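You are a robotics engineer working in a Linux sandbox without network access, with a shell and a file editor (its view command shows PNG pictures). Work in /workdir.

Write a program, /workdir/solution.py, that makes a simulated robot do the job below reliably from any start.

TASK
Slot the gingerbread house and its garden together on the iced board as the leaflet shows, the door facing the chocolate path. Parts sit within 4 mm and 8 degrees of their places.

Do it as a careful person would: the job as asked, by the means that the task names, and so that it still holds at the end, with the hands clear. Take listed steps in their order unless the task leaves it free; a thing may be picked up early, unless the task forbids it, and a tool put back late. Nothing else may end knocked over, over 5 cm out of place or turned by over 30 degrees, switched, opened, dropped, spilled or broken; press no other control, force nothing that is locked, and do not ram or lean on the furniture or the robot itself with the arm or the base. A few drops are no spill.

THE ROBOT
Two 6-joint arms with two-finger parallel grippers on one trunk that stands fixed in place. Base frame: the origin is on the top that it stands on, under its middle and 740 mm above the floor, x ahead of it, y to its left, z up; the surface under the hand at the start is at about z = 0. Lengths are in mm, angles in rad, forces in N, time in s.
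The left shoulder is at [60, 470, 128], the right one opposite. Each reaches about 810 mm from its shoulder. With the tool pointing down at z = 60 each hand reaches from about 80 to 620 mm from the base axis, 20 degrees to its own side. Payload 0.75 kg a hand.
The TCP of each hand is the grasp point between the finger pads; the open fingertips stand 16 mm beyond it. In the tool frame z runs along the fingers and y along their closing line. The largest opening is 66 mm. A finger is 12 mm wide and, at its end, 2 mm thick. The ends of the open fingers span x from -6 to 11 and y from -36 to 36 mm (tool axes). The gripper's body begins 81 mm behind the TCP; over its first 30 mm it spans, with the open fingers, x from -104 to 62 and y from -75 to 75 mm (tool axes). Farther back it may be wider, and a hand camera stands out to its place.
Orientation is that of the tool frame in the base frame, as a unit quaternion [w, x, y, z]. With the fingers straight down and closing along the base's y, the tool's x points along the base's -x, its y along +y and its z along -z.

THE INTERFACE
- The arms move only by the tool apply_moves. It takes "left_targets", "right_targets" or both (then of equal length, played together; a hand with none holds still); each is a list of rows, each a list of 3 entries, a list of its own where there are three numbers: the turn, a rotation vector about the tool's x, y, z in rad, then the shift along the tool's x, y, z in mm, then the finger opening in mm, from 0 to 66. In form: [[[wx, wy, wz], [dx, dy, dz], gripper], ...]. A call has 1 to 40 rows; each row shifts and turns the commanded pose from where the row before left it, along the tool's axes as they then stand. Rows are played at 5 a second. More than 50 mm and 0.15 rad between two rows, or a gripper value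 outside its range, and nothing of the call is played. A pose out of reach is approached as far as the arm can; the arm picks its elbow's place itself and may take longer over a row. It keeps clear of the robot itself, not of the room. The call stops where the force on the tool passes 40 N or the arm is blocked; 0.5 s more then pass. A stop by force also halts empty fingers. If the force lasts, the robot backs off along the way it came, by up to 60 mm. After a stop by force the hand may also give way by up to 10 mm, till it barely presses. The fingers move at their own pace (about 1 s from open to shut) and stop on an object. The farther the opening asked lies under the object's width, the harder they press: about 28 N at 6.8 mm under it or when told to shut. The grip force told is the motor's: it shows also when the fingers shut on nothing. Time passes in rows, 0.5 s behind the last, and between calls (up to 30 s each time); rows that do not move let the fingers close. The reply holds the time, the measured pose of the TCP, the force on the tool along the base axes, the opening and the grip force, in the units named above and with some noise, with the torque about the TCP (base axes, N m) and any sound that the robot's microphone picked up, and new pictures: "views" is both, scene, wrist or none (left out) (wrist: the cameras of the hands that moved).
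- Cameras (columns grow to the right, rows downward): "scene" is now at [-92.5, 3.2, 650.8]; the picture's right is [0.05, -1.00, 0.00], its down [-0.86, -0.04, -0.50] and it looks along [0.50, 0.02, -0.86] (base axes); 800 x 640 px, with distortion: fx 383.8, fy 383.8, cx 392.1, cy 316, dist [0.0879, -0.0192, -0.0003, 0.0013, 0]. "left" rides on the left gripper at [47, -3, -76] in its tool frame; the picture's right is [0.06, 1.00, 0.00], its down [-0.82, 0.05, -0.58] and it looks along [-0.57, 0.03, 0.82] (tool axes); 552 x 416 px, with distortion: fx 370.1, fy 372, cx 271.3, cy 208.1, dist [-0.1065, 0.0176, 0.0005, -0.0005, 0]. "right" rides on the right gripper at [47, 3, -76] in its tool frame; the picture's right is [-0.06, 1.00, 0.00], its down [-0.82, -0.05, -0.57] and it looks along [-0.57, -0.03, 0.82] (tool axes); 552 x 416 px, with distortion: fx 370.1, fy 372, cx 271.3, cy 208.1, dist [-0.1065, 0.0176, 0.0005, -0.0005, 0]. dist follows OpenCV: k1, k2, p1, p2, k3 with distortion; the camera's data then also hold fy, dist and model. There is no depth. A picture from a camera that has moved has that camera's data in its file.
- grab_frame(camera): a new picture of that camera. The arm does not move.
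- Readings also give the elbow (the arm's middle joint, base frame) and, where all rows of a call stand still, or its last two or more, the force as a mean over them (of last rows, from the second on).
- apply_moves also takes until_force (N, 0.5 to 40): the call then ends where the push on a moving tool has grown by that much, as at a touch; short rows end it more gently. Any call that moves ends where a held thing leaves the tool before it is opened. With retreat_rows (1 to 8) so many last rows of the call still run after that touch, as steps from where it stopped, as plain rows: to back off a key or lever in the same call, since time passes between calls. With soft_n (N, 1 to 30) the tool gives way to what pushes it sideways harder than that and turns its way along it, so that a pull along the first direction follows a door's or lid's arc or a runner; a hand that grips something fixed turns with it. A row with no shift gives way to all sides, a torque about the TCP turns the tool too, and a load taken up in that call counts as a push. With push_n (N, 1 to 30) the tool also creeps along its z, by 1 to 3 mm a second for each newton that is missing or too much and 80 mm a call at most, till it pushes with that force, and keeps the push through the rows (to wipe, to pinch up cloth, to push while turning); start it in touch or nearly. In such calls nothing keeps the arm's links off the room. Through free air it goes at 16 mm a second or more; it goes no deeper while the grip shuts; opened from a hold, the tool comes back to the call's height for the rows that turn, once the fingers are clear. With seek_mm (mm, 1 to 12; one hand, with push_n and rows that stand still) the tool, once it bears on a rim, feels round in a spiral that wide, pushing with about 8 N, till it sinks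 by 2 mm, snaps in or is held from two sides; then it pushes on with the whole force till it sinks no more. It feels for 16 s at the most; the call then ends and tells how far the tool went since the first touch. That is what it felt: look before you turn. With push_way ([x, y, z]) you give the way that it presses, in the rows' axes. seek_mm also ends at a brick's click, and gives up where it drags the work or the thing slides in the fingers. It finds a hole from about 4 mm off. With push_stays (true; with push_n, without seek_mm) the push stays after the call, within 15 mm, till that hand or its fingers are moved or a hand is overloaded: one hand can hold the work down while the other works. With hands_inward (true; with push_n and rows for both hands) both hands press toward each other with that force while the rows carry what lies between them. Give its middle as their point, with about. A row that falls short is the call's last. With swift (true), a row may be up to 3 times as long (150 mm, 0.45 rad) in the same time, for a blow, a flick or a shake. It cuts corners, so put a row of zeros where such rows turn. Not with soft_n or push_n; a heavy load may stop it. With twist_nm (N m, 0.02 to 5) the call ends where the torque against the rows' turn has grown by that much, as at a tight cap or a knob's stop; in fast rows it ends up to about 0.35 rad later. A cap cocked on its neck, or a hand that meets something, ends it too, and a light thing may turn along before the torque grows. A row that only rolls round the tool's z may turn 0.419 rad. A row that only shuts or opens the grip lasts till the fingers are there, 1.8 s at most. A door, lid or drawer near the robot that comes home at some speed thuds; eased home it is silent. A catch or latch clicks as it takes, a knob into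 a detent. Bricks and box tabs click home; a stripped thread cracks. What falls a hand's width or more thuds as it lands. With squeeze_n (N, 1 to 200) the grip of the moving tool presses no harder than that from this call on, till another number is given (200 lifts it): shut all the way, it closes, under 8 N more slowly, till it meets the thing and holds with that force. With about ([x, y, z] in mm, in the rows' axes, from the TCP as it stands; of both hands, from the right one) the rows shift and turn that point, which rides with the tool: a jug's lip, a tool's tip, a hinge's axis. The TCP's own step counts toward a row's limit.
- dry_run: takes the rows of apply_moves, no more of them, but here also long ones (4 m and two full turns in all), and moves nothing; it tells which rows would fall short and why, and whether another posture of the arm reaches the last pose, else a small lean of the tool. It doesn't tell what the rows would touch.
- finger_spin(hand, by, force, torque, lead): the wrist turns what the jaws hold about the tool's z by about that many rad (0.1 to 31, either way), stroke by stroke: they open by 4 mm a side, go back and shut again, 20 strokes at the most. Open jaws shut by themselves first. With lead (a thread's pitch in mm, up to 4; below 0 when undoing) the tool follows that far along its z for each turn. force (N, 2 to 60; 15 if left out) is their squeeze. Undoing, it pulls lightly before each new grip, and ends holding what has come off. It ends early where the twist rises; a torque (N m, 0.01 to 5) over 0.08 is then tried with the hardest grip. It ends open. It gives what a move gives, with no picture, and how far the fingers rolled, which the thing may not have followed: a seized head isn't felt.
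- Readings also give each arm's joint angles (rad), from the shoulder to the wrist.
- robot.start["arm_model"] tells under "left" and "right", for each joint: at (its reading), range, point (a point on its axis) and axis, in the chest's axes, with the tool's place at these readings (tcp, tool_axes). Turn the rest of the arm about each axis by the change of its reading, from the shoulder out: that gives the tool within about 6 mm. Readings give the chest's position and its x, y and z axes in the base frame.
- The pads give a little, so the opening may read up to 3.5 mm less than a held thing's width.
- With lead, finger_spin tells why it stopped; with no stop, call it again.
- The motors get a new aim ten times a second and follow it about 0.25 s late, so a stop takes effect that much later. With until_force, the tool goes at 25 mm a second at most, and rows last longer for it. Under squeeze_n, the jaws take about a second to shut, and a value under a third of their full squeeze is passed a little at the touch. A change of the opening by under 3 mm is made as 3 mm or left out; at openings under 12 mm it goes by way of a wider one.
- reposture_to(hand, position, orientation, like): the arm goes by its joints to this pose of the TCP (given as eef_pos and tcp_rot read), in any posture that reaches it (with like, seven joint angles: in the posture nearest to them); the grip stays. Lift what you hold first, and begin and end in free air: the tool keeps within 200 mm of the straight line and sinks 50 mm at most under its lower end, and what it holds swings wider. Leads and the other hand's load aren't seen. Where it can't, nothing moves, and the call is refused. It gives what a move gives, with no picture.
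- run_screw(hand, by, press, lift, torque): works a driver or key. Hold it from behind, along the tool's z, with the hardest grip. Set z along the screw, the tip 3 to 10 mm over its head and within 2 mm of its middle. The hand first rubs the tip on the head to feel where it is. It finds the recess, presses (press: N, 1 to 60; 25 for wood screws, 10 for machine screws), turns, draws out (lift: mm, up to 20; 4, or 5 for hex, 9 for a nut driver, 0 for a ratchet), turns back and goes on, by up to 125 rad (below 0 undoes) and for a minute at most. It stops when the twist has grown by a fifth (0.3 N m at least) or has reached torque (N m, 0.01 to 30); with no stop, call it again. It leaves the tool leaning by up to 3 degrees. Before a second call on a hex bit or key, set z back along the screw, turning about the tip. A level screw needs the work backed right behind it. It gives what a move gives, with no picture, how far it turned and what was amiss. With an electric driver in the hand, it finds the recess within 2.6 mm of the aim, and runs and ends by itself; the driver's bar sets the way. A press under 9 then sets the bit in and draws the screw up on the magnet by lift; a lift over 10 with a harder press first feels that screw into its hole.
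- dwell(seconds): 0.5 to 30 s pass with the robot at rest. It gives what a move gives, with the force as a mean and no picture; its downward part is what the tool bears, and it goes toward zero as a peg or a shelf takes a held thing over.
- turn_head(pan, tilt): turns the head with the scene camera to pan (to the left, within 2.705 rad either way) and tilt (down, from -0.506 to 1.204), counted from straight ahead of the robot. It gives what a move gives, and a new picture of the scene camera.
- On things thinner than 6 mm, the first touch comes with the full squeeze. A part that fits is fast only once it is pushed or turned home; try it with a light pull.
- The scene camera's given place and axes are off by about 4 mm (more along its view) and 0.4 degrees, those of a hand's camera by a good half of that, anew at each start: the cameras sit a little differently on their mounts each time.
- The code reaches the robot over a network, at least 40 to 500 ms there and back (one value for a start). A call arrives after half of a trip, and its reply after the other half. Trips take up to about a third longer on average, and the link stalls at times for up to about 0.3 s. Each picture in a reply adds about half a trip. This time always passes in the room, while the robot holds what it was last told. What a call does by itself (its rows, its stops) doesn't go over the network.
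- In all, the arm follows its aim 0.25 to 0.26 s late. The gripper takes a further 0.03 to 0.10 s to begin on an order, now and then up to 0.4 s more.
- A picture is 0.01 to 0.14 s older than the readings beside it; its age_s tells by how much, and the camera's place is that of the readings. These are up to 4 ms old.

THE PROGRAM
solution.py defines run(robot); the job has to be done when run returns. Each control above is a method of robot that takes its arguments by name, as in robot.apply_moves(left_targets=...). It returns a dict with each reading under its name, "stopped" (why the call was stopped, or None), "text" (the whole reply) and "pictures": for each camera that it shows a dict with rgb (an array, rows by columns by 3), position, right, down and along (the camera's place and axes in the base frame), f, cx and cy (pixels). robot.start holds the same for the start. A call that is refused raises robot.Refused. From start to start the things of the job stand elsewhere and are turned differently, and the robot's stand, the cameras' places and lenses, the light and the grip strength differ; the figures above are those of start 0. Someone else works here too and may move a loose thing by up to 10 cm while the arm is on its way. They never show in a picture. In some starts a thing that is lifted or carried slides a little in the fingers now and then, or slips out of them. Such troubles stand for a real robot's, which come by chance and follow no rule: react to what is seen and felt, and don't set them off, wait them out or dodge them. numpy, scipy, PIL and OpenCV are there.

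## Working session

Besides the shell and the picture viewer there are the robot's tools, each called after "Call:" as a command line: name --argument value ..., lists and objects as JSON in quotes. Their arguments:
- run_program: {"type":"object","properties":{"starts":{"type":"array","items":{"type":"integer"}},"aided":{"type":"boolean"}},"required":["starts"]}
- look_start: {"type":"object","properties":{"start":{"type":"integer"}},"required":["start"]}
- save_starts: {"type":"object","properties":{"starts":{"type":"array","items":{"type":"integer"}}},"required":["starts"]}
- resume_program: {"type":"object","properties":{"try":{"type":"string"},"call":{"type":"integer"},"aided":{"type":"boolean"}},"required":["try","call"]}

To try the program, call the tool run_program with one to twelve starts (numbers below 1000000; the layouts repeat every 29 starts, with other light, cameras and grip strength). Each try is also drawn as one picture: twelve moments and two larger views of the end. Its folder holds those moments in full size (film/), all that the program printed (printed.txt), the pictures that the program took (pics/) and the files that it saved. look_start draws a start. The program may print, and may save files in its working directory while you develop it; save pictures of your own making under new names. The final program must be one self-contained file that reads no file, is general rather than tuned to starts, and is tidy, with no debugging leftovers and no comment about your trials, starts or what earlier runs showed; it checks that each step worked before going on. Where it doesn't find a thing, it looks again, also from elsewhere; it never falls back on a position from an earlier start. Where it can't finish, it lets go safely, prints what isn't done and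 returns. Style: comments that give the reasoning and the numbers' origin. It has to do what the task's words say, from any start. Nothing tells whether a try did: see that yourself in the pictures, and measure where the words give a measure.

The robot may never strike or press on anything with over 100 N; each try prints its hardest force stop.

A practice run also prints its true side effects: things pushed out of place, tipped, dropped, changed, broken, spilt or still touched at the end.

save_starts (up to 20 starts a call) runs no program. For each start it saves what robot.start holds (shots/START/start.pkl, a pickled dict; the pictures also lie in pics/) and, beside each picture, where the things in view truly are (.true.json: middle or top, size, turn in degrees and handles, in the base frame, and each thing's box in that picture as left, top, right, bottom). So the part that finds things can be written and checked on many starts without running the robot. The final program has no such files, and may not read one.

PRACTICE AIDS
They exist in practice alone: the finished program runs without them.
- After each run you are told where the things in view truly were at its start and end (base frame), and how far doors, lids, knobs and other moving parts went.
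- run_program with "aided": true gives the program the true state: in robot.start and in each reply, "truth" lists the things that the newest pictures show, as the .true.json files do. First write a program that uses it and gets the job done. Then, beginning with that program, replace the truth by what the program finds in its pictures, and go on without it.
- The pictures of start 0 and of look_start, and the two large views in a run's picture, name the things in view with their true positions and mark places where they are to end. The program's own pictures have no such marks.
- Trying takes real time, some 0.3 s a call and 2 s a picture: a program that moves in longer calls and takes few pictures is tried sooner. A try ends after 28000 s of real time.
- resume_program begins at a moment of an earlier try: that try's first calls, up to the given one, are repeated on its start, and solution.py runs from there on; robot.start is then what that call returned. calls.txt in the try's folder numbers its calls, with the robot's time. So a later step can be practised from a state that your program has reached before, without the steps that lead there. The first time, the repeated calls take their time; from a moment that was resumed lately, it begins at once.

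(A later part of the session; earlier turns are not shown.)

View /workdir/runs/053_start0/film.png

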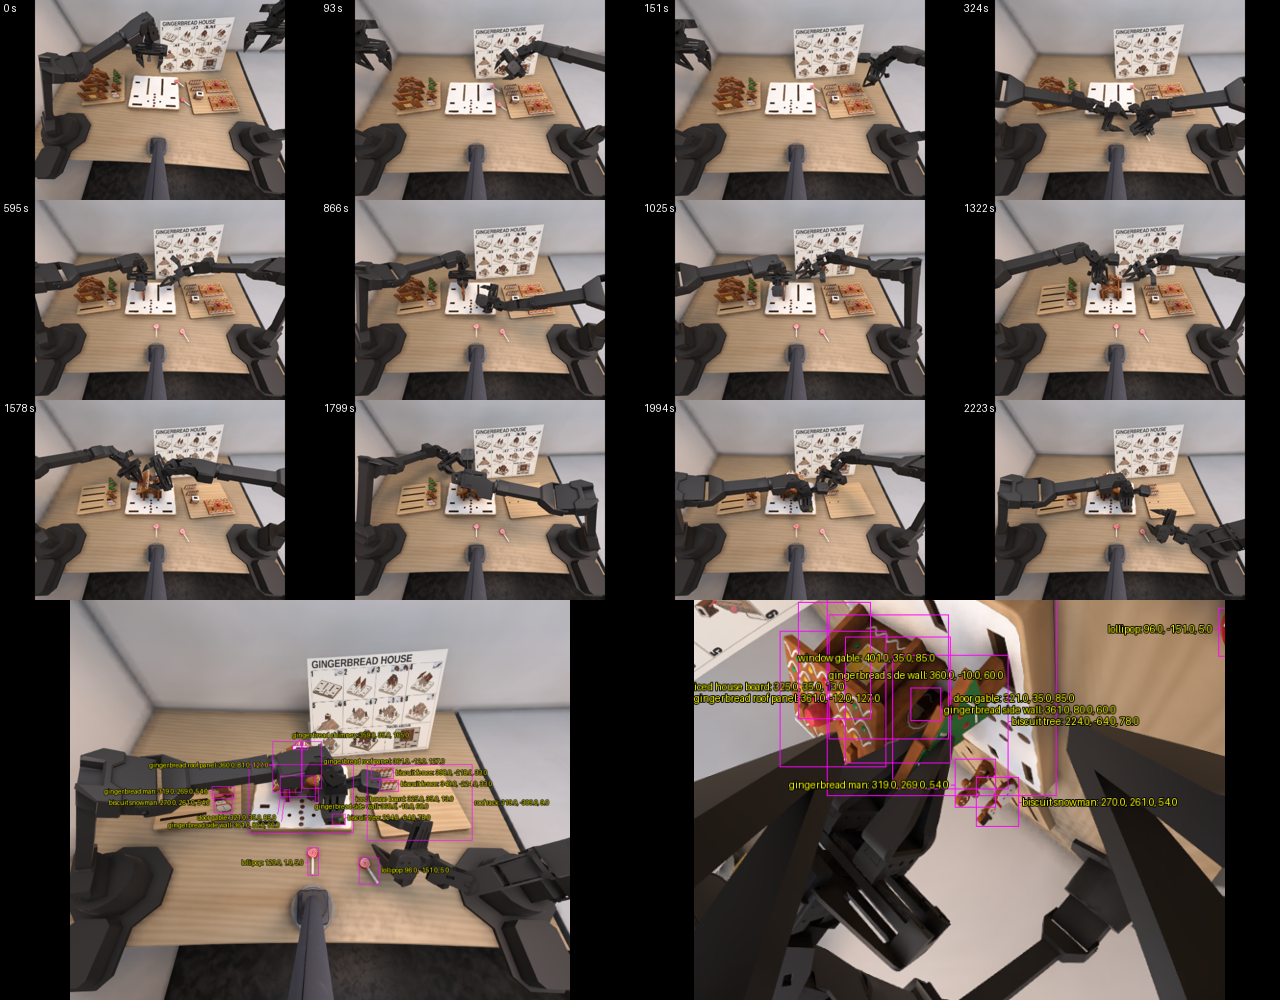

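```bash
cd /workdir && wc -l src/*.py && cat src/50_arm.py
```

```text
   159 src/10_geometry.py
   310 src/20_shapes.py
    57 src/25_hand.py
   335 src/30_vision.py
   276 src/40_room.py
   177 src/50_arm.py
   275 src/60_plan.py
   257 src/70_team.py
   294 src/80_job.py
  2140 total
# --------------------------------------------------------------------------- moving

SQUEEZE = 7.9       # N; under 8 N the fingers close slowly, and the small biscuits crack at a little over 20
LEVER = np.array([450., 450, 350, 150, 200, 80])        # about how far each joint moves the hand, in mm per rad
BAND_SPREAD = np.array([6, 14, 10, 6, 8, 6]) / 1000     # how much the dead band varies with posture and load


def extent(side, a, b):
    """How far the tool shifts and turns from joint angles a to b, at its fastest rate."""
    T = forward(side, np.linspace(a, b, 9))
    steps = inverse(T[:-1]) @ T[1:]
    return 8 * norm(steps[:, :3, 3]).max(), max(8 * norm(turn_of(steps)).max(), np.abs(b - a).max())


def dead_band(q):
    """By how much a joint's aim has to lead it before it gives way, backward and forward. This is
    friction as the readings show it, lopsided by the weight that shoulder and elbow carry."""
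    reach = UPPER_ARM[0] * np.cos(q[1]) + UPPER_ARM[2] * np.sin(q[1]) + FOREARM * np.sin(q[1] + q[2])
    return np.array([[-3.2, -0.095 * reach, -12.5, -3, -4, -3], [3.2, -3, 0.5, 3, 4.3, 2.5]]) / 1000


class Arm:
    """One arm. Its true joint angles q are the motors' plus offsets that calibration finds."""

    def __init__(self, robot, side, both):
        self.robot, self.side, self.both = robot, side, both
        self.lens = robot.start["pictures"][side]
        self.camera = self.mount = inverse(read_tool(robot.start, side)) @ camera_pose(self.lens)
        self.offset, self.opening = np.zeros(6), 66.0
        self.load = self.grip = None
        self.margin = 35.0      # till it is calibrated, the hand may be 25 mm from where it is read
        self.read(robot.start)
        self.aim, self.band = self.motors, dead_band(self.q)

    def read(self, reply):
        self.motors = read_joints(reply, self.side)
        self.gap, self.squeeze = reply[self.side + "_finger_gap"], reply[self.side + "_finger_force"]
        self.q = self.motors + self.offset
        self.T = forward(self.side, self.q)

    def solids(self):
        return arm_solids(self.side, self.q, self.gap + 5 * bool(self.load))       # the fingers' roots spread under load

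    def clearance(self, q, solids):
        cargo = None if self.load is None else apply(self.load.local, self.load.shape.skin)
        return clearance(self.side, q, self.gap + 2 if self.load else self.opening, solids, cargo)

    def held_by(self):
        """The grip as it has turned out, in an array of one."""
        grips = np.array([self.grip])
        grips["T"], grips["cost"] = inverse(self.load.local), 0
        return grips

    def call(self, control, **arguments):
        try:
            reply = control(**arguments)
        except self.robot.Refused as refusal:
            raise Trouble(f"a move was refused: {refusal}") from refusal
        for arm in self.both:
            arm.read(reply)
        return reply

    def rezero(self):
        """Rows count from the commanded pose, which no reading tells; this sets it to the measured one."""
        self.aim, self.band = self.motors, dead_band(self.q)
        T = forward(self.side, self.aim)
        x, y, z, w = Rotation.from_matrix(T[:3, :3]).as_quat()
        self.call(self.robot.reposture_to, hand=self.side, position=T[:3, 3].tolist(), orientation=[w, x, y, z],
                  like=np.insert(self.aim * JOINT_SIGN[self.side], 2, 0).tolist())

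    def play(self, aims, **options):
        """Commands these motor angles, one in each row."""
        for chunk in np.array_split(aims, 1 + (len(aims) - 1) // 40):
            T = forward(self.side, np.vstack([self.aim, chunk]))
            rows = [[turn_of(step).round(8).tolist(), step[:3, 3].round(6).tolist(), self.opening]
                    for step in inverse(T[:-1]) @ T[1:]]
            reply = self.call(self.robot.apply_moves, **{self.side + "_targets": rows}, **options)
            self.aim = chunk[-1]
            if reply["stopped"] or "out of reach" in reply["text"]:
                self.rezero()
                raise Trouble(f"the {self.side} arm stopped: {reply['stopped'] or 'out of reach'}")
        return reply

    def rest(self, rows, **options):
        """Aims at the middle of the dead band, where the joints do not creep."""
        return self.play([self.motors + self.band.mean(0)] * rows, **options)

    def set_opening(self, opening):
        if abs(opening - self.opening) > 0.1:
            self.rest(1)
            self.opening = float(opening)
            self.play([self.aim], squeeze_n=SQUEEZE)
            self.call(self.robot.dwell, seconds=1)

    def grasp(self, width):
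        """The fingers close in steps of 3 mm till they press hard enough, and on biscuit one step too many
        doubles the force. So they first stop 1.9 mm short of the part, which may take some tries:
        from there one step barely touches it and the next gives the squeeze."""
        wide = self.opening
        for attempt in range(10):
            self.set_opening(width + 1.9)
            if abs(self.gap - self.opening) < 0.52 or self.squeeze > 3:
                break
            self.set_opening(wide - attempt % 3 * 0.6)
        self.set_opening(0)

    def travel(self, path):
        """Follows straight lines in joint space, at up to 150 mm/s, easing into each corner."""
        aims = []
        for a, b in zip(path, path[1:]):
            distance, turn = extent(self.side, a, b)
            count = int(max(distance / 30, turn / 0.12)) + 3
            pace = np.minimum(np.minimum(np.arange(count) + 1, count - np.arange(count)), 3)
            forward_share = np.clip(0.5 + (b - a) / 0.04, 0, 1)
            for q in a + np.outer(np.cumsum(pace) / pace.sum(), b - a):
                back, ahead = dead_band(q)
                aims.append(q - self.offset + back + (ahead - back) * forward_share)
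        self.play(aims + aims[-1:])
        self.band = dead_band(self.q)

    def miss(self, goal, point):
        return apply(goal, point) - apply(self.T, point)

    def askew(self, goal):
        return norm(turn_of(inverse(self.T) @ goal)) / DEG

    def nudge(self, goal, point, way, play):
        """One small step toward a tool pose. The robot ignores turns under about 0.6 degrees, so while the
        tool is within play degrees, the three big joints alone keep point (tool axes) on its line along way."""
        step = solve_joints(self.side, goal) - self.q
        J = jacobian(self.side, self.q)
        J[:3] += np.cross(J[3:].T, self.T[:3, :3] @ point).T
        if self.askew(goal) < play:
            miss = self.miss(goal, point)
            onward = (miss @ way) * way
            step = np.linalg.solve(J, np.r_[onward, 0, 0, 0])
            step[:3] += np.linalg.solve(J[:3, :3], miss - onward)
        step /= max(np.abs(step).max() / 0.07, norm(J[:3] @ step) / 15, 1)
        moving, side = np.abs(step) * (norm(J[:3].T) + 60) > 0.3, ((step > 0).astype(int), np.arange(6))
        self.play([self.motors + step * moving + np.where(moving, self.band[side], self.band.mean(0))])
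        # The lead that is left over hints at the right one for the next step that way.
        self.band[side] += 0.4 * moving * (self.aim - self.motors - self.band[side])
        self.band = np.clip(self.band, dead_band(self.q) - BAND_SPREAD, dead_band(self.q) + BAND_SPREAD)

    def settle(self, goal, point, way):
        """Brings point near to its goal, above all across way, the direction in which it will go on."""
        if norm(self.miss(goal, point)) > 10 or self.askew(goal) > 3:
            self.travel([self.q, solve_joints(self.side, goal)])
        for _ in range(6):
            miss = self.miss(goal, point)
            if norm(np.cross(miss, way)) < 1.5 and abs(miss @ way) < 3 and self.askew(goal) < 1.2:
                break
            self.nudge(goal, point, way, 0.7)

    def slide(self, goal, point, way, pace, entry=np.inf):
        """Goes along way to goal in steps of pace mm, keeping point on its line, and tells how far short it ended.
        Something has to find its way in entry mm before the goal, so it waits there till it is lined up.
        The arm yields about 3.6 N a mm; giving up after three steps in vain limits the push to some 15 N."""
        stalls = waits = 0
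        for _ in range(int(2 * abs(self.miss(goal, point) @ way) / pace) + 20):
            miss = self.miss(goal, point)
            left = miss @ way
            if left < 0.6 or stalls == 3:
                break
            step = min(left, max(left / 3, 2.0), 2.0 if stalls else pace)
            if left > entry and left - step < entry + 2.5:
                lined_up = norm(np.cross(miss, way)) < 0.6 + 0.08 * waits and self.askew(goal) < 1 + 0.1 * waits
                step = min(left, 4.5) if lined_up and left < entry + 4.5 else left - entry - 2.5
                waits += 1
            self.nudge(shift((step - left) * way) @ goal, point, way, 0.7 if left > entry else 1.5)
            made = left - self.miss(goal, point) @ way
            stalls = (stalls + 1) * (made < 0.3 * step and (step >= 2 or left < entry))
        if stalls:
            self.band = dead_band(self.q)
        return self.miss(goal, point) @ way
```

```bash
cd /workdir && cat src/80_job.py
```

```text
# --------------------------------------------------------------------------- building

IN_HAND = (3, 1.5, 3), (3, 5, 3)        # mm and degrees by which a part may have moved in the fingers
HOPS = [(0, 0), (0, 0), (0, 1.5), (0, -1.5), (1.5, 0), (-1.5, 0)]     # mm aside for each try at a slot


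class Builder(Team):
    """Takes parts and slots them in."""

    def stand_off(self, arm, tool, least, opening, solids):
        """How far back along its axis the hand begins or ends a straight run to tool:
        least mm, or up to 42 more where that is farther from other things."""
        backs = least + np.arange(0, 43, 6)
        q = solve_joints(arm.side, tool @ shift(np.outer(-backs, Z)))
        gap = np.where(joint_room(q) > 0, clearance(arm.side, q, opening, solids), -FAR)
        passable = np.minimum.accumulate(gap) >= min(gap[0], 6) - 1
        return backs[np.argmax(np.minimum(gap, 22) * passable - 99 * ~passable)]

    def opening_for(self, arm, part, grip):
        """As wide as the neighbours allow, so that the fingers pass the part with room to spare."""
        q = solve_joints(arm.side, part.T @ grip["T"] @ shift(np.outer([0, -0.5, -1], grip["back"] * Z)))
        solids = self.obstacles(arm, part)
        options = np.minimum(grip["width"] + SPARE + np.array([0, 3, 6, 10]), 66)
        gap = np.array([clearance(arm.side, q, opening, solids).min() for opening in options])
        return options[np.argmax(np.minimum(gap, (options - grip["width"]) / 2) + options / 100)]

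    def take(self, arm, part, grip):
        """Looks at a resting part from close by, grips it and lifts it."""
        room, tool = self.room, part.T @ grip["T"]
        self.make_way(arm, solve_joints(arm.side, np.array([tool, shift(lift_of(part)) @ tool])))
        opening = self.opening_for(arm, part, grip)
        back = self.stand_off(arm, tool, grip["back"], opening, self.obstacles(arm))
        self.go(arm, solve_joints(arm.side, tool @ shift(-back * Z)), opening)
        views = [self.look(arm)]
        if part.parent in (room.rack, room.tray):
            room.refit(views, part.parent)
        if not self.pinpoint(views, part, shift(part.middle()), (2.5, 2.5, 1), 2.5):
            room.lose(part)
            raise Trouble(f"the {part.name} is not where it was")
        # Beside a flat part the fingertips go right down to the ground.
        tool = shift(-1.5 * part.kind.lies(part.T) * Z) @ part.T @ grip["T"]
        way, lift, arm.grip = tool[:3, 2], lift_of(part), grip
        arm.settle(tool @ shift(-back * Z), PINCH, way)
        if arm.slide(tool, PINCH, way, 10, grip["back"] - 8) < 4:
            arm.grasp(grip["width"])
        if not grip["width"] - 4.5 < arm.gap < grip["width"] + 3:
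            arm.set_opening(opening)
            self.back_off(arm)
            raise Trouble(f"the fingers missed the {part.name}")
        room.pick(part, arm)
        if arm.slide(shift(lift) @ arm.T, PINCH, unit(lift), 7) > 6:
            self.let_go(arm)
            raise Trouble(f"the {part.name} does not come free")

    def let_go(self, arm):
        part, arm.load = arm.load, None
        self.room.note(part)
        grip = arm.grip.copy()
        grip["T"] = inverse(part.T) @ arm.T
        arm.set_opening(self.opening_for(arm, part, grip))
        self.back_off(arm)

    def back_off(self, arm):
        """Draws the open fingers straight back from a part."""
        back = self.stand_off(arm, arm.T, arm.grip["back"], arm.opening, self.obstacles(arm))
        arm.slide(arm.T @ shift(-back * Z), PINCH, -arm.T[:3, 2], 10)
        arm.grip = None

    def measure(self, views, part, place, frame, shifts, turns):
        """Finds the part and those it sits on, all relative to the board as the same pictures show it."""
        room, anchors = self.room, [anchor.part for anchor, _ in place.anchors]
        for view in views:
            self.register(view)
        doubts = [camera_doubt(view) for view in views] + [Doubt(a, shift(a.middle()), 0.7, 0.7) for a in anchors]
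        if anchors:
            fit(views, [room.board] + anchors, room.things(), doubts)
        seen = self.pinpoint(views, part, frame, shifts, turns)
        if seen:
            fit(views, [part, room.board] + anchors, room.things(), doubts + [Doubt(part, frame, shifts, turns)])
        return seen

    def watch(self, arm, part, place, count, keep_clear, shifts, turns):
        """Measures a part at its place by this hand's picture and count of the other hand's, or more if need be."""
        landmarks = [self.room.board] + [anchor.part for anchor, _ in place.anchors]
        frame = arm.T @ shift(PINCH) if arm.load else shift(part.middle())
        views = [self.look(arm)]
        for more in (count, 1, 1):
            views = self.observe(self.other(arm), part, more, landmarks, views, keep_clear)
            if self.measure(views, part, place, frame, shifts, turns):
                return
        raise Trouble(f"the {part.name} is not seen where it should be")

    def insert(self, arm, place):
        """Holds the part over its place, has the other hand look at it from two sides, and lowers it."""
        room, part = self.room, arm.load
        goal = place.goal(room.board)
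        costs = place_costs(arm.side, part.kind, goal, place, arm.held_by(), solids_of(room.things(part)), 0.06)
        if np.isinf(costs).all():
            raise Trouble(f"the {part.name} cannot be put there by this grip")
        part.T = part.T @ part.kind.turns[costs.argmin()]
        up, top = place.up(goal), place.depth + HOVER

        def tool_at(height):
            return shift(height * up) @ place.goal(room.board) @ inverse(part.local)

        def point():
            return apply(part.local, place.point)

        def rise_to(height):
            arm.slide(shift((height + arm.miss(tool_at(0), point()) @ up) * up) @ arm.T, point(), up, 7)

        course = solve_joints(arm.side, np.array([tool_at(top), tool_at(0), tool_at(0) @ shift(-(arm.grip["back"] + 30) * Z)]))
        self.make_way(arm, course)
        self.go(arm, course[0])
        sweep = [solid for q in course[1:] for solid in arm_solids(arm.side, q, arm.gap + 17)] + part.solids(goal)
        self.watch(arm, part, place, 2, sweep, *IN_HAND)
        arm.settle(tool_at(top - 6), point(), up)
        try:
            for attempt, hop in enumerate(HOPS):
                arm.slide(shift(goal[:3, :2] @ hop * (not place.flat)) @ tool_at(0), point(), -up, 5, place.entry)
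                self.watch(arm, part, place, 1, sweep, 1.5, 3)
                miss = arm.miss(tool_at(0), point())
                if miss @ -up < 2 and norm(miss) < 4:
                    break
                # Once it has entered, it may only have slid in the fingers.
                if attempt or miss @ -up > place.entry - 4:
                    rise_to(place.entry + 8)
                    self.watch(arm, part, place, 2, sweep, 1.5, 3)
            else:
                raise Trouble(f"the {part.name} does not go in")
        except Trouble:
            rise_to(top)
            raise
        self.let_go(arm)
        if not self.measure([self.look(arm), self.look(self.other(arm))], part, place, shift(part.middle()), 1.5, 2):
            room.lose(part)
            raise Trouble(f"the {part.name} did not stay where it was put")
        room.note(part)

    def find_in_hand(self, arm):
        """Seeks the held part however it may have swung about the pinch, and tells if it was seen."""
        part, pinch = arm.load, arm.T @ shift(PINCH)
        views = self.observe(self.other(arm), Part(part.name, part.T), 2, views=[self.look(arm)], distances=(200, 260))
        moves = shift(grid(np.arange(-12, 13, 4), [0], np.arange(-12, 25, 4)))[:, None] @ spin(Y, np.arange(0, 360, 6))
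        rolls = spin(Z, np.arange(0, 180, 30) if part.name == "lollipop" else [0])
        poses = ((pinch @ moves @ inverse(pinch) @ part.T).reshape(-1, 1, 4, 4) @ rolls).reshape(-1, 4, 4)
        before = part.T
        seen = hunt(views, part, self.room.things(part), poses, 2.5, 5, np.inf) > 0.5
        part.T = part.T if seen else before
        return seen

    def lay_down(self, arm):
        """Lowers whatever the hand holds till it touches open table, and lets go."""
        solids = self.obstacles(arm)
        spots = grid(np.arange(110, 540, 25), np.arange(-360, 361, 30), [30])
        free = gaps(spots[:, None], 50, solids + FURNITURE[1:] + SHOULDER_ZONES)
        tools = pose(rot(Z, np.arange(4) * np.pi / 2) @ np.diag([-1., 1, -1]), spots[:, None] + 110 * Z)
        high, low = (solve_joints(arm.side, shift(-down * Z) @ tools).reshape(-1, 6) for down in (0, 120))
        cost = norm((high - arm.q) * LEVER) / 50 - np.repeat(free, 4)
        best = np.argmin(np.where(np.minimum(joint_room(high), joint_room(low)) > 0.05, cost, np.inf))
        self.go(arm, high[best])
        arm.slide(forward(arm.side, low[best]), PINCH, -Z, 5)
        self.room.lose(arm.load)
        arm.load = arm.grip = None
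        arm.set_opening(66)
        arm.travel([arm.q, high[best]])

    def shove_tray(self, part):
        """Frees a part that is wedged beside the tray: the shut fingertips push the tray 30 mm away from it.
        That is done once each way at most, so the tray stays within the 50 mm that the task allows."""
        tray, box = self.room.tray, self.room.tray.shape.solids[0][0]
        beside = (apply(inverse(tray.T), part.middle()) - box.middle)[:2]
        axis = np.argmax(np.abs(beside) - box.half[:2])
        if axis in self.shoved or not -10 < abs(beside[axis]) - box.half[axis] < 40:
            return False
        arm, way, along = self.arms[1], -np.sign(beside[axis]) * tray.T[:3, axis], tray.T[:3, 1 - axis]
        # The tips go 7 mm below the tray's top, 8 mm from its edge; the nearer its middle, the less it turns.
        offset, lean, roll = grid(np.arange(-90, 91, 10), [0, 10, 20], [0, 180]).T
        edge = apply(tray.T, box.middle) - (box.half[axis] + 8) * way + 2 * Z
        frames = pose(axes_from(-Z - np.outer(np.tan(lean * DEG), way), along), edge + np.outer(offset, along))
        tools = frames @ spin(Z, roll) @ shift(-FINGER_TIP.mean(0))
        starts, solids = tools @ shift(-50 * Z), solids_of(self.room.things())
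        q = solve_joints(arm.side, np.array([starts, tools, shift(34 * way) @ tools]))
        gap = np.minimum(clearance(arm.side, q[0], 0, solids), clearance(arm.side, q[1], 0, solids))
        merit = np.where((joint_room(q) > 0.05).all(0) & (gap > 0), np.minimum(gap, 4) - np.abs(offset) / 40, -np.inf)
        if np.isinf(merit).all():
            return False
        best = merit.argmax()
        self.go(arm, q[0, best], 0)
        down = tools[best, :3, 2]
        arm.settle(starts[best], PINCH, down)
        if arm.slide(tools[best], PINCH, down, 8, 18) < 3:
            self.shoved.add(axis)
            pushed = 30 - arm.slide(shift(34 * way) @ arm.T, PINCH, way, 6)
            part.ride(None)
            tray.T = shift(pushed * way) @ tray.T
            arm.slide(shift(-4 * way) @ arm.T, PINCH, -way, 4)
        arm.slide(arm.T @ shift(-60 * Z), PINCH, -down, 10)
        self.room.lose(part)
        return True

    def carry(self, place, parts, aside=False):
        """Takes the handiest of these parts one leg along its route to the place."""
        held = [arm.load for arm in self.arms if arm.load]
        routes = [(find_route(self.room, part, place, aside), part) for part in held or parts]
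        route, part = min(routes, key=lambda option: option[0].cost, default=(NO_ROUTE, None))
        if route is NO_ROUTE:
            if held:
                self.lay_down(part.holder())
            elif not any(self.shove_tray(part) for part in parts if part.kind.lies(part.T)):
                raise Trouble(f"no {place.name} can be brought to its place")
            return self.survey()
        arm = self.arms[route.side == "right"]
        if not held:
            self.take(arm, part, route.grip)
        self.insert(arm, route.target)

    def recover(self):
        """Gets the hands out of wherever they stopped and looks at everything anew."""
        for arm in self.arms:
            if arm.load:
                arm.rest(5)
                if arm.gap < arm.grip["width"] / 2:
                    self.room.lose(arm.load)
                    arm.load = None
            if arm.grip is not None and not arm.load:
                arm.set_opening(min(max(arm.opening, arm.grip["width"] + SPARE), 66))
                self.back_off(arm)
        self.find_fittings()
        for arm in self.arms:
            if arm.load and not self.find_in_hand(arm):
                self.lay_down(arm)
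        self.survey()

    def persist(self, finished, step):
        """Repeats a step till its aim is reached or it has gone wrong four times, and ends with empty hands."""
        troubles, upset = 0, False
        for _ in range(12):
            try:
                if upset or self.misplaced(self.overview()):
                    self.recover()
                upset = False
                if troubles >= 4:
                    for arm in self.arms:
                        if arm.load:
                            self.lay_down(arm)
                    return
                if not finished():
                    step()
                if finished():
                    return
            except Trouble as trouble:
                print(f"Trying again: {trouble}.")
                troubles, upset = troubles + 1, True

    def clear_board(self):
        """Lollipops that have fallen on or beside the board are laid aside while a hand can still get at them."""
        room = self.room
        place = next(place for place in room.places if place.name == "lollipop")

        def strays():
            return [part for part in room.parts if part.name == place.name and part.known and room.in_the_way(part)]

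        for count in reversed(range(len(strays()))):
            self.persist(lambda: len(strays()) <= count, lambda: self.carry(place, strays(), aside=True))

    def fill(self, place):
        room = self.room
        earlier = room.places[:room.places.index(place)]

        def spares():
            return [part for part in room.parts if part.name == place.name and part.known and part.place not in earlier]

        self.persist(lambda: place.done(room.board) or not place.ready(),
                     lambda: self.carry(place, [place.part] if place.part else spares()))

    def build(self):
        """Goes through the leaflet, and again for what could not be done or has come undone."""
        room = self.room
        self.begin()
        self.survey()
        room.put_in_order()
        self.clear_board()
        for _ in range(3):
            for place in room.places:
                if not place.done(room.board):
                    self.fill(place)
            self.recover()
            if all(place.done(room.board) for place in room.places):
                return


def run(robot):
    Builder(robot).build()
```

```bash
cd /workdir && cat dev/c1.py dev/suffix.py && grep -v '^$' runs/053_start0/printed.txt | awk '$1>=1255 && $1<=1340' | cut -c1-250
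```

```text
from lib import *
np.set_printoptions(precision=1)
d=sorted(glob.glob('runs/'+sys.argv[1]+'*'))[-1];C=pickle.load(open(d+'/calls.pkl','rb'))
def aim_of(i): return next((c[5] for c in C[i+1:] if c[1]==C[i][1]),C[i][5])
for r in sys.argv[2:]:
    a,b=map(int,r.split('-'));last=None
    for i,(n,side,name,q,m,aim,gap,f) in enumerate(C):
        if a<=n<=b:
            T=forward(side,q);aim=aim_of(i);tau=jacobian(side,q)[:3].T@f/1000
            if last is None or last[0]!=side: print(n,side,'q',(q*100).round(),T[:3,3],'lead',(1000*(aim-m)).round());T0=T
            else: print(n,'dpos',apply(T,70*Z)-apply(T0,70*Z),'dq',(1000*(m-last[1])).round(),'lead',(1000*(aim-m)).round(),'f',f)
            last=side,m,aim


# ---- development only
import pickle,time,glob,os,sys,traceback
np.set_printoptions(suppress=True,linewidth=220,precision=1)
CFG=dict(stop_after=None,troubles=4,skip=(),verbose=1)
#CFG
class D: n=0;t=0;t0=time.time();truth=None;depth=0;k=0;shots=[];calls=[]
def P(*a): print('%4d %4.0f %4.0fs'%(D.n,D.t,time.time()-D.t0),' '*D.depth,*a,flush=True)
_call=Arm.call
def call(self,control,**k):
    r=_call(self,control,**k);D.n+=1;D.t=r['t'];D.last=r
    if r.get('truth') and r['pictures']: D.truth=r['truth']['things'] if isinstance(r['truth'],dict) else r['truth']
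    D.calls.append((D.n,self.side,control.__name__,self.q.copy(),self.motors.copy(),self.aim.copy(),self.gap,r[self.side+'_ft_force'],self.squeeze))
    if self.load and self.squeeze>14.5 and not getattr(self,'hard',0): P('HARD',self.side,self.gap,self.squeeze)
    self.hard=self.squeeze>14.5
    if r['stopped'] or 'heard' in r['text'] or 'out of reach' in r['text']: P('!!',self.side,r['stopped'],[l for l in r['text'].split('\n') if 'heard' in l or 'reach' in l],r[self.side+'_ft_force'])
    return r
Arm.call=call
KEY={'wall':'side wall','man':'gingerbread man'}
def vs_truth(part):
    if not D.truth: return ''
    c=[t for t in D.truth if KEY.get(part.name,part.name) in t['name']]
    if not c: return 'no truth'
    t=min(c,key=lambda t:norm(t['centre']-part.middle()))
    return 'est-true %s tilt %.0f/%.0f yaw %.0f/%.0f'%(part.middle()-t['centre'],np.degrees(np.arccos(part.T[2,2])),t['tilt'],np.degrees(np.arctan2(part.T[1,0],part.T[0,0])),t['yaw'])
def draw(view,things,others):
    im=view.rgb.copy()
    for t in things:
        m=view.visible_marks(t,others)
        if not len(m): continue
        uv,n,_=view.edges(m,t.T);off,cl=view.match(m,uv,n,2)
        for p,o,c in zip(uv,off,cl):
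            cv2.circle(im,tuple(np.round(p*8).astype(int)),6,(0,255,0) if c>0 and abs(o)<.8 else (255,255,0) if c>0 else (255,0,255),-1,cv2.LINE_AA,3)
    return im
def state(b):
    r=b.room;fit_=[r.board,r.leaflet,r.rack,r.tray];pl=list(itertools.chain(*r.steps));owners=[None]+fit_+b.arms
    return dict(t=D.t,n=D.n,fit=[(f.T,f in r.fittings) for f in fit_],seat=b.scene_seat,lens={a.side:dict(a.lens,rgb=a.lens['rgb'].shape) for a in b.arms},
        parts=[(p.local,[o is p.parent for o in owners].index(True),p.known,pl.index(p.place) if p.place else None) for p in r.parts],
        arms=[dict({k:getattr(a,k) for k in 'offset camera mount opening grip margin aim band q T gap squeeze motors'.split()},load=r.parts.index(a.load) if a.load else None) for a in b.arms],
        extra={k:v for k,v in b.__dict__.items() if isinstance(v,(int,float,bool,set))})
def restore(b,s):
    r=b.room;fit_=[r.board,r.leaflet,r.rack,r.tray];pl=list(itertools.chain(*r.steps));owners=[None]+fit_+b.arms
    for f,(T,k) in zip(fit_,s['fit']): f.T=T
    r.fittings=[f for f,(T,k) in zip(fit_,s['fit']) if k];b.scene_seat=s['seat'];r.put_in_order()
    for p,(l,o,k,i) in zip(r.parts,s['parts']):
        p.parent,p.local,p.known,p.place=owners[o],l,k,None if i is None else pl[i]
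        if i is not None: pl[i].part=p
    for a,d in zip(b.arms,s['arms']):
        a.__dict__.update(d);a.load=None if d['load'] is None else r.parts[d['load']]
    b.__dict__.update(s['extra'])
def keep(tag,views,things,**more):
    b=D.b;D.k+=1;name='dbg/%04d_%03d_%s'%(D.n,D.k,tag.replace(' ','_'))
    if not views: return
    ims=[draw(v,things,b.room.things()) for v in views];h=max(i.shape[0] for i in ims)
    cv2.imwrite(name+'.jpg',np.hstack([cv2.copyMakeBorder(i,0,h-i.shape[0],0,0,0) for i in ims])[...,::-1])
    pickle.dump(dict(state=state(b),views=[(v.raw,v.T,v.T0,v.qs) for v in views],truth=D.truth,**more),open(name+'.pkl','wb'))
_view=Team.view
def view(self,picture,T):
    v=_view(self,picture,T);v.T0=T;v.qs=[(a.side,a.q,a.gap) for a in self.arms]
    v.raw=dict(picture,rgb=cv2.imencode('.png',picture['rgb'])[1]);return v
Team.view=view
def wrap(cls,name,before=None,after=None,indent=True):
    f=getattr(cls,name) if cls else globals()[name]
    def g(*a,**k):
        x=before(*a,**k) if before else None
        D.depth+=indent
        try: r=f(*a,**k)
        finally: D.depth-=indent
        if after: after(r,x,*a,**k)
        return r
    if cls: setattr(cls,name,g)
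    else: globals()[name]=g
def dT(A,B,p):
    d=drift(A@inverse(B),p);return '%s %s'%(d[:3],d[3:]/DEG)
def sup(views,p): return ' '.join('%.2f/%d'%v.support(p,D.b.room.things()) for v in views)
def a_pin(r,x,b,views,part,*a):
    P('pin',part.name,r,'' if r and sys._getframe(2).f_code.co_name=='measure' else sup(views,part),'moved',dT(part.T,x,part.middle()),vs_truth(part));keep('pin_'+part.name,views,[part],before=x,part=b.room.parts.index(part),args=a)
wrap(Team,'pinpoint',lambda b,v,p,*a:p.T,a_pin)
def a_meas(r,x,b,views,part,place,*a):
    r and P('measured',sup(views,part),'board',sup(views,b.room.board),'off goal',dT(part.T,place.goal(b.room.board),apply(part.T,place.point)),'miss %.1f %.1f'%place.miss(part,b.room.board),'cams',*['%.1f'%norm(drift(v.T@inverse(v.T0),part.middle())[:3]) for v in views])
wrap(Builder,'measure',None,a_meas)
def a_fp(r,x,room,views,part,near,*a):
    P('find',part.name,'%.2f'%r,part.middle(),vs_truth(part),'%.0fs'%(time.time()-x))
    if r>.35: keep('find_'+part.name,views,[part],near=near)
wrap(Room,'find_part',lambda *a:time.time(),a_fp)
wrap(Room,'find_fitting',None,lambda r,x,room,v,t:P('fitting',t.name,r,t.T[:2,3],'%.1f'%(turn_of(t.T)[2]/DEG),'%.2f/%d'%v.support(room.group(t)[0],room.group(t)[1])))
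wrap(Room,'lose',lambda room,p:sys._getframe(2).f_code.co_name not in('note','pick') and P('LOSE',p.name),None,0)
def a_adj(r,x,b,s,g):
    if len(s)%6==0:
        res=np.array([drift(forward(a.side,m+a.offset)@a.camera@seen@inverse(b.room.board.T),b.room.board.middle()) for a,m,seen,w in s])
        P('calib',*[(1000*a.offset,drift(inverse(a.mount)@a.camera,0*X)*np.repeat([1,1000],3)) for a in b.arms],'res',res.std(0)*np.repeat([10,1000],3),b.room.board.T[:2,3])
wrap(Team,'adjust',None,a_adj)
wrap(Team,'identify',lambda b,s:P('identify at',s))
wrap(Room,'seek_fitting',None,lambda r,x,room,v,t,*a:len(v)>1 and (P('seek',t.name,r,t.T[:2,3],sup(v,room.group(t)[0])),keep('seek',v,[p for p in room.parts if p.parent is t])))
def g2s(g): return '%s w%.0f z%s b%d'%(apply(g['T'],PINCH).round(),g['width'],g['T'][:3,2],g['back'])
wrap(None,'find_route',lambda *a:time.time(),lambda r,x,room,part,*a:P('route',part.name,r.side,'%.1f'%r.cost,g2s(r.grip) if r.side else '','' if r.target in (None,a[0]) else ('via',r.target.flat,(room.board.T@r.target.T)[:3,3]),'%.0fs'%(time.time()-x)))
wrap(Builder,'take',lambda b,a,p,g:P('TAKE',a.side,p.name,g2s(g)))
wrap(Builder,'insert',lambda b,a,p:P('INSERT',a.side,p.name,p.T[:3,3]))
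wrap(Team,'misplaced',None,lambda r,x,b,v:(P('overview',*['%s %.2f/%d'%(p.name[:3],*s) for p in b.room.parts if p.known and not p.holder() for s in [v.support(p,b.room.things())] if s[1]>20 and s[0]<.4]),r and keep('over',[v],r)))
wrap(Builder,'recover',lambda b:P('RECOVER'))
wrap(Arm,'slide',lambda a,g,p,w,*r:(D.n,a.miss(g,p)@w),lambda r,x,a,g,p,w,*_:(CFG['verbose'] or r>1.5) and P('slide',a.side,'%.0f in %d, short %.1f, aside %.1f'%(x[1],D.n-x[0],r,norm(np.cross(a.miss(g,p),w))),'f',D.last[a.side+'_ft_force']))
wrap(Arm,'settle',lambda *a:D.n,lambda r,x,a,g,p,w:CFG['verbose'] and P('settle',a.side,D.n-x,a.miss(g,p),'%.1f'%(norm(turn_of(inverse(a.T)@g))/DEG)))
wrap(Arm,'travel',lambda *a:D.t,lambda r,x,a,path:CFG['verbose']>1 and P('travel',a.side,len(path),a.T[:3,3],'err',a.miss(forward(a.side,path[-1]),0*X),'%.0fs'%(D.t-x)))
wrap(Arm,'set_opening',lambda a,o:(a.opening,a.gap,a.squeeze),lambda r,x,a,o:(o==0 and x[0] or x[0]==0 and o) and P('shut' if o==0 else 'open',a.side,'from %.1f/%.0f to %.1f/%.0f'%(*x[1:],a.gap,a.squeeze)))
class Stop(Exception): pass
def b_adv(b,*a,**k):
    pickle.dump(state(b),open('state_%04d.pkl'%D.n,'wb'))
    if CFG['stop_after'] is not None and sum(p.place is not None for p in b.room.parts)>=CFG['stop_after']: raise Stop
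wrap(Builder,'carry',b_adv,None,0)
wrap(Builder,'lay_down',lambda b,a:P('LAY DOWN',a.side))
wrap(Builder,'shove_tray',lambda b,p:P('SHOVE',p.middle()),lambda r,x,b,p:P('shoved',r,b.room.tray.T[:2,3]))
wrap(Builder,'find_in_hand',lambda b,a:a.load.T,lambda r,x,b,a:P('in hand',r,dT(a.load.T,x,a.T[:3,3])))
_print=print;D.troubles=0
def print(*a,**k):
    _print(*a,**k)
    if a and str(a[0]).startswith('Trying again'):
        D.troubles+=1
        if D.troubles>=CFG['troubles']: raise Stop

def run(robot):
    os.makedirs('dbg',exist_ok=True)
    if robot.start['t']>0:
        for f in sorted(glob.glob('/workdir/runs/*/state_*.pkl'))[::-1]:
            s=pickle.load(open(f,'rb'))
            if abs(s['t']-robot.start['t'])<.01 and norm(s['arms'][0]['motors']-read_joints(robot.start,'left'))<.01: break
        else: print('no state');return
        robot.start['pictures']={k:dict(v,rgb=np.zeros(v['rgb'],np.uint8)) for k,v in s['lens'].items()}
    b=D.b=Builder(robot)
    if robot.start['t']>0:
        print('restored',f);restore(b,s);D.n=s['n'];_s=b.survey
        b.begin=lambda:None
        def once(): b.survey=_s
        b.survey=once
    _f=b.fill;b.fill=lambda p:p.name in CFG['skip'] or _f(p)
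    try: b.build()
    except Stop: pass
    except Exception: print('\n'.join(l for l in traceback.format_exc().split('\n') if '~' not in l and 'in g' not in l and 'r=f' not in l))
    for pl in itertools.chain(*b.room.steps): print('END',pl.name,pl.part and '%.1f %.1f'%pl.miss(pl.part,b.room.board),end='; ')
    P('finished');pickle.dump(D.calls,open('calls.pkl','wb'));print('\n'*3000)
1258 1933 1227s   shut left from 10.4/0 to 7.6/9
1266 1941 1231s  INSERT left tree [ 112. -100.   14.]
1272 1961 1245s    pin tree True  moved [-1.9 -0.1  1.5] [-0.2 -0.  -3.4] est-true [2.5 2.7 1.5] tilt 1/1 yaw -95/-92
1272 1961 1245s   measured 0.82/32 0.80/136 0.64/68 board 0.52/11 0.85/63 0.86/105 off goal [-2.7  6.1 28. ] [ 0.5 -0.2 -3.1] miss 28.8 3.2 cams 0.9 4.0 3.5
1293 1981 1260s   slide left 21 in 14, short 9.5, aside 2.0 f [-4.8, 13.2, 0.6]
1296 1990 1270s    pin tree True  moved [1.2 0.4 5.1] [0.6 0.8 1.4] est-true [3.1 2.4 1.9] tilt 1/0 yaw -90/-89
1296 1990 1270s   measured 0.82/36 0.76/130 board 0.39/18 0.96/54 off goal [-0.2  4.3 14.4] [0.7 0.7 0.9] miss 15.0 1.4 cams 0.8 5.0
1305 2002 1278s    pin tree True  moved [-0.3 -0.6 -0.7] [ 0.4 -0.2  0.1] est-true [2.6 2.2 1.4] tilt 2/1 yaw -91/-90
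1305 2002 1278s   measured 0.80/35 0.75/130 0.79/132 board 0.57/15 0.97/71 0.92/49 off goal [-1.9  8.5 15.7] [1.2 0.7 0.4] miss 17.9 1.5 cams 1.0 5.4 5.1
1316 2023 1300s    pin tree True  moved [ 0.1  0.6 -0.9] [0.5 0.8 1.6] est-true [ 2.   2.9 -0.9] tilt 1/1 yaw -90/-91
1316 2023 1300s   measured 0.60/36 0.66/116 board 0.39/22 0.85/59 off goal [ 0.8  4.8 -0.7] [ 0.8 -0.3  1.3] miss 4.9 1.6 cams 1.6 3.8
1320 2026 1304s   slide left 21 in 4, short 11.5, aside 3.4 f [-4.1, 13.3, -2.8]
1327 2053 1333s    pin tree True  moved [ 0.7 -2.2  2.4] [-1.  -0.6 -1.4] est-true [2.5 1.6 1.5] tilt 1/2 yaw -92/-91
1327 2053 1333s   measured 0.77/38 0.49/117 0.75/122 board 0.36/23 0.74/68 0.67/57 off goal [1.7 8.9 9.5] [ 0.3 -1.4 -0.6] miss 13.2 1.5 cams 1.3 2.3 3.5
1335 2063 1345s    pin tree True  moved [ 0.2 -1.1  1.7] [-2.4  0.5 -0.7] est-true [3.1 1.4 2.4] tilt 3/4 yaw -93/-92
1335 2063 1345s   measured 0.72/38 0.72/114 board 0.34/22 0.91/53 off goal [1.5 0.6 2.7] [-3.2 -0.4 -1.4] miss 4.3 3.5 cams 1.1 3.9
1339 2067 1349s   slide left 17 in 4, short 10.6, aside 3.4 f [-4.2, 14.3, -3.6]
```

```bash
cd /workdir && ./py dev/c1.py 053_start0 1272-1340 | cut -c1-200
```

```text
Traceback (most recent call last):
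  File "/workdir/dev/c1.py", line 7, in <module>
    for i,(n,side,name,q,m,aim,gap,f) in enumerate(C):
          ^^^^^^^^^^^^^^^^^^^^^^^^^^^
ValueError: too many values to unpack (expected 8)
```

```bash
cd /workdir && sed -i 's/(n,side,name,q,m,aim,gap,f) in/(n,side,name,q,m,aim,gap,f,sq) in/' dev/c1.py && ./py dev/c1.py 053_start0 1272-1340 | cut -c1-200
```

```text
1272 right q [  68.    2.  240.  158.   91. -142.] [ 229.6 -131.1  108.9] lead [  1. -13. -10.   1.   2.   1.]
1273 left q [-123.   51.  124.  -14.  103.   38.] [227.8 -69.7 121.2] lead [ -4.   1. -24.   5.  -1. -15.]
1274 dpos [-0.8 -0.3 -0.6] dq [-2.  1. -1.  2. -0.  1.] lead [ -4.   3. -23.  -2.   0.  -1.] f [-2.3, 7.6, 0.6]
1275 dpos [-0.9 -0.5 -0.6] dq [ 0.  0.  0. -1. -0.  1.] lead [ -5.   6. -28.   1.   6.  -1.] f [-2.3, 6.7, 0.8]
1276 dpos [-1.2 -1.1 -2.8] dq [-1.  6. -3.  0.  0. -1.] lead [ -4.   3. -29.  -0.   6.   1.] f [-4.6, 14.0, -3.2]
1277 dpos [-1.  -1.7 -2.5] dq [-0.  1. -2.  0. -0.  3.] lead [ -0.   5. -35.  -0.  13.  -3.] f [-5.6, 14.0, -2.9]
1278 dpos [-0.9 -1.7 -2.4] dq [ 0.  0. -1.  0.  1. -3.] lead [ -0.   5. -31.   4.  11. -15.] f [-4.9, 12.7, -2.6]
1279 dpos [-1.3 -0.1 -3.2] dq [ 1.  4. -7. -0. 13. -0.] lead [ -1.   3. -27.   0.   2.  -2.] f [-5.1, 14.2, -3.6]
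1280 dpos [ -0.8  -0.1 -11.4] dq [  1.   0.  30.  -3. -37.  -0.] lead [ -5.   6. -14.   3.   1. -16.] f [1.9, -3.4, 6.0]
1281 dpos [ -1.4  -1.2 -11.1] dq [-0.  3. -5. -3.  2.  3.] lead [ -5.   8. -33.   3.   9.  -6.] f [-4.2, 14.1, -0.7]
1282 dpos [ -1.   -1.1 -11.5] dq [ 3.  4. -7. -5.  8.  7.] lead [  1.   6. -27.   6.   4. -10.] f [-5.8, 12.7, -1.6]
1283 dpos [-0.6 -2.1 -9.4] dq [ -5.  -6.   5.  12.  -9. -17.] lead [ -4. -44.  -9.   1.  -3. -10.] f [4.9, -12.0, -2.9]
1284 dpos [ -1.3  -2.6 -11. ] dq [-0.  2.  2. -4. -4.  1.] lead [ -1.   7. -28.   4.   6.  -4.] f [-3.7, 9.4, 1.3]
1285 dpos [ -1.1  -2.4 -11.5] dq [ 2.  4. -6. -5.  7.  3.] lead [  1.   3. -22.   4.   3.  -6.] f [-5.8, 14.1, -0.7]
1286 dpos [ -0.9  -2.1 -11.7] dq [ 1.  3. -6.  0.  7. -0.] lead [  2.   3. -24.  -0.   3.  -3.] f [-5.4, 14.3, -0.6]
1287 dpos [ -0.8  -2.3 -11.7] dq [ 0.  1. -1. -0.  1. -2.] lead [  3.   6. -30.   0.   8.  -2.] f [-5.9, 14.0, -1.1]
1288 dpos [ -0.7  -2.4 -11.7] dq [ 0.  1. -2.  0.  1. -0.] lead [  3.   5. -29.  -0.   9.  -3.] f [-3.6, 7.1, 0.0]
1289 dpos [ -0.4  -3.2 -11.2] dq [ -1. -16.  32.  -0. -37.   2.] lead [ -5. -33. -15.   7.   4.  -6.] f [6.3, -14.9, 1.6]
1290 dpos [ -0.2  -4.2 -13.7] dq [  0.  -2.  15.  -4. -22.  -1.] lead [  3.  10. -14.  -0.   9.  -2.] f [2.7, -7.8, 7.3]
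1291 dpos [ -0.1  -4.1 -14. ] dq [  4.  -2.   6. -10.  -6.   7.] lead [  0. -15.  -3.   7.  -0. -10.] f [4.1, -14.3, 7.9]
1292 dpos [  0.3  -2.5 -13.9] dq [  0.  -9.  15.   2. -11.  -5.] lead [  3. -34. -13.   1.   7.   2.] f [3.6, -13.2, -0.6]
1293 dpos [ -0.4  -1.2 -14.7] dq [ -4.  16. -33.  15.  42.   5.] lead [ -6.  16. -31.   5.   7.  -8.] f [-4.8, 13.2, 0.6]
1294 dpos [ -0.4  -1.3 -14.7] dq [-1.  0. -1.  1.  0.  0.] lead [  1. -25.  -5.  -1.  -0.  -1.] f [4.3, -9.5, 1.9]
1295 right q [ 54.  41. 164. 101. 160. 161.] [ 303.6 -124.9  149.4] lead [  6.   6. -24.  10.   2.   8.]
1296 dpos [-0.5 -1.9 -1.8] dq [-3.  1.  7. -1.  1. -5.] lead [  3. -23. -13.   1.  -1.   5.] f [8.3, 5.0, -1.6]
1297 left q [-123.   51.  127.  -14.   99.   39.] [226.4 -69.2 110.3] lead [  1. -40. -18.  -1.   7.   0.]
1298 dpos [1.8 1.2 0.3] dq [ 5. -0. -1. -4.  4.  7.] lead [ -1. -23. -19.   4.   6.  -7.] f [3.5, -9.2, 0.1]
1299 dpos [-0.4  1.1  0.2] dq [-3. -1.  1. -1.  1.  3.] lead [ -3.  -1. -24.   1.   8.  -3.] f [-1.3, 5.7, -0.8]
1300 dpos [-0.4  1.   0.2] dq [-0.  0. -1. -0.  0. -0.] lead [ -1.   0. -28.   0.  11.  -0.] f [-4.4, 8.8, -0.9]
1301 dpos [-1.   2.4 -1.5] dq [-0.  0.  4.  0.  1.  1.] lead [  0. -25. -10.  -0.  -1.  -1.] f [4.2, -11.8, 2.0]
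1302 right q [ 55.  41. 161. 102. 161. 164.] [ 304.5 -120.3  156.7] lead [  9. -12. -19.   8.  -3.   6.]
1303 dpos [ 0.1 -1.4 -0.2] dq [-3.  0.  2. -1.  3. -4.] lead [  3. -23.  -8.   1.  -3.   4.] f [6.0, 5.5, -0.6]
1304 dpos [ 14.   -1.4 -19.4] dq [ -40.   -9.  109.   61. -103.  724.] lead [  3. -28. -12.   7.  -7.  10.] f [9.5, 4.7, -1.7]
1305 dpos [ 12.6  -2.7 -20.8] dq [-0. -1.  6. -2. -0. -5.] lead [  0. -21. -12.   2.   0.   5.] f [6.5, 5.3, -1.7]
1306 left q [-123.   51.  128.  -15.   97.   42.] [227.  -70.9 109.4] lead [ -5.   8. -26.   3.   1.  -9.]
1307 dpos [ 0.  -0.6 -1.8] dq [ 0.  4. -0. -1. -3.  2.] lead [ -5.   3. -21.   1.  -4.  -5.] f [-2.8, 6.5, 1.7]
1308 dpos [-0.3 -1.4 -1.7] dq [-1.  1. -1. -1. -2. -0.] lead [ -5.   5. -24.   1.   2.  -2.] f [-1.6, 4.1, 2.0]
1309 dpos [-0.3  0.6 -9.2] dq [  3.   5.  15.  -6. -13.   7.] lead [ -3.   3.  -8.   1.  -3. -10.] f [1.0, -1.4, 3.3]
1310 dpos [  0.1  -2.4 -11.1] dq [ -1.   5.   2.  -2. -16.   1.] lead [ -5.   7. -28.   3.   7.  -3.] f [-1.5, 4.6, 1.2]
1311 dpos [  0.5  -1.2 -15.4] dq [  0.   0.  15.   1. -15.   1.] lead [ -1.   5. -12.  -0.  10.  -4.] f [3.2, -9.1, 9.0]
1312 dpos [  0.2  -1.  -15.5] dq [ 0.  0. -1. -1.  2.  5.] lead [ -6.   6. -23.   2.   0.  -8.] f [-5.0, 13.4, -0.2]
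1313 dpos [  0.4  -1.2 -15.5] dq [ 0. -0.  1.  0. -2.  1.] lead [ -0. -25.  -7.  -0.   2.  -1.] f [4.7, -13.4, 3.9]
1314 right q [ 64.  15. 208. 205.  61.  40.] [402.9 -88.  176.4] lead [  9. -25.  -5.  26. -11. -25.]
1315 dpos [-205.9  -45.5 -104.4] dq [  343.  -206.   577.   490.    -2. -2319.] lead [ 11.  -9.  -6.  23.   8. -19.] f [4.4, 5.6, -2.5]
1316 dpos [-206.7  -46.8 -105.4] dq [ -6.  -1.   2. -17.   2.  12.] lead [  6. -10.  -8.  17.  -2. -12.] f [4.0, 6.0, -6.1]
1317 left q [-122.   51.  132.  -16.   94.   43.] [227.1 -67.8 102.6] lead [ -1. -35. -26.   6.  12.  -7.]
1318 dpos [-0.1  1.8 -0.2] dq [ 0. -1. -1.  3.  8.  6.] lead [ -0. -22. -30.   3.  10.  -7.] f [-1.0, 1.9, -3.7]
1319 dpos [-0.3  1.7  0. ] dq [-0. -0. -0. -0.  0.  5.] lead [ -5.   3. -38.   1.  14.  -6.] f [-0.9, 4.0, -0.7]
1320 dpos [-0.3  1.8  0.1] dq [-1. -0. -1.  2.  1.  2.] lead [ -5.   5. -37.  -2.  15.  -3.] f [-4.1, 13.3, -2.8]
1321 dpos [-0.6  4.  -2.1] dq [ 1. -0.  6. -0.  2.  1.] lead [ -1. -24. -12.   0.  -1.  -2.] f [2.9, -10.7, 1.1]
1322 right q [133. -26. 248.  -5. 103.  10.] [ 116.2 -279.5   53.6] lead [  7.  -0. -19. -11.  -7.  16.]
1323 dpos [114.9 217.5  80.4] dq [  258.   257.    29. -1826.  -262.  1468.] lead [ -4.  18. -10. -19.   1.  17.] f [0.4, 1.8, 3.4]
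1324 dpos [113.  215.9  78.6] dq [ 7. -1.  2. 15. -0. -9.] lead [ -7. -11.  -8. -15.   0.   9.] f [0.9, 8.3, -4.9]
1325 dpos [115.8 -22.7  31.8] dq [-483. -198. -162. 1512.  369.  306.] lead [  0.  18. -20.  -0.  -1.  14.] f [-3.1, -7.0, -1.2]
1326 dpos [146.5 190.3 113.6] dq [-636.  315. -144. 1672.   22.  429.] lead [  6.   4. -17.  18. -13.  -0.] f [-6.9, -2.7, 0.6]
1327 dpos [146.6 188.1 112. ] dq [-5.  0.  1. -9.  1. -1.] lead [  5. -17.  -7.   9.  -1.   0.] f [6.4, 4.9, -2.8]
1328 left q [-122.   52.  130.  -18.   96.   45.] [228.4 -67.1  96.6] lead [  2.   7. -34.  -9.  10.  -1.]
1329 dpos [-0.2 -2.6 -2.8] dq [-1. 11. -9. -4. -3.  5.] lead [ -7.   4. -28.   2.  -7.  -5.] f [-4.2, 13.9, 0.0]
1330 dpos [-0.1 -4.6 -2.6] dq [-1.  2. -3.  0. -5.  4.] lead [ -5.   7. -27.  -2.  -3.  -4.] f [-3.9, 12.7, 1.4]
1331 dpos [ 0.1 -7.2 -2.5] dq [ -1.   1.   2.  -4. -13.   9.] lead [ -6.   6. -13.   2.   6.  -9.] f [2.3, -3.1, 8.0]
1332 dpos [-0.5 -3.2 -2.2] dq [  0. -14.  21.   2.  -7.   0.] lead [ -2. -37. -10.  -3.   3.  -1.] f [7.7, -15.8, -0.3]
1333 dpos [-0.3 -2.7 -2.2] dq [ 1. -4.  9. -2. -8.  2.] lead [ -1. -20. -15.   2.   8.  -2.] f [3.0, -8.3, 0.7]
1334 right q [ 49.  12. 211. 122. 124. 159.] [ 277.3 -151.6  141.6] lead [  7.   6. -19.   5.  -2.  -5.]
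1335 dpos [-0.7 -1.7 -0.8] dq [-2. -0.  0. -7.  4.  0.] lead [  2. -17.  -6.   7.  -3.  -1.] f [5.9, 3.8, -2.5]
1336 left q [-121.   51.  133.  -18.   94.   47.] [227.7 -65.8 100.1] lead [ -2. -39. -23.   6.   6.  -7.]
1337 dpos [ 0.2  1.3 -0. ] dq [ 0. -0. -1.  2.  6.  6.] lead [ -5.  -1. -31.   3.   9.  -7.] f [-4.4, 7.2, -2.0]
1338 dpos [0.1 1.3 0.1] dq [ 0.  1. -2. -1.  3.  4.] lead [ -6.   3. -37.   1.  10.  -5.] f [-2.4, 9.9, -1.2]
1339 dpos [0.1 1.1 0.3] dq [-0.  2. -5.  1.  4.  1.] lead [ -7.   4. -34.  -1.   9.  -2.] f [-4.2, 14.3, -3.6]
1340 dpos [ 0.3  1.8 -0.4] dq [ 1.  0.  1. -0.  1.  1.] lead [ -1. -25.  -7.   0.  -1.  -1.] f [3.9, -12.2, 2.1]
```

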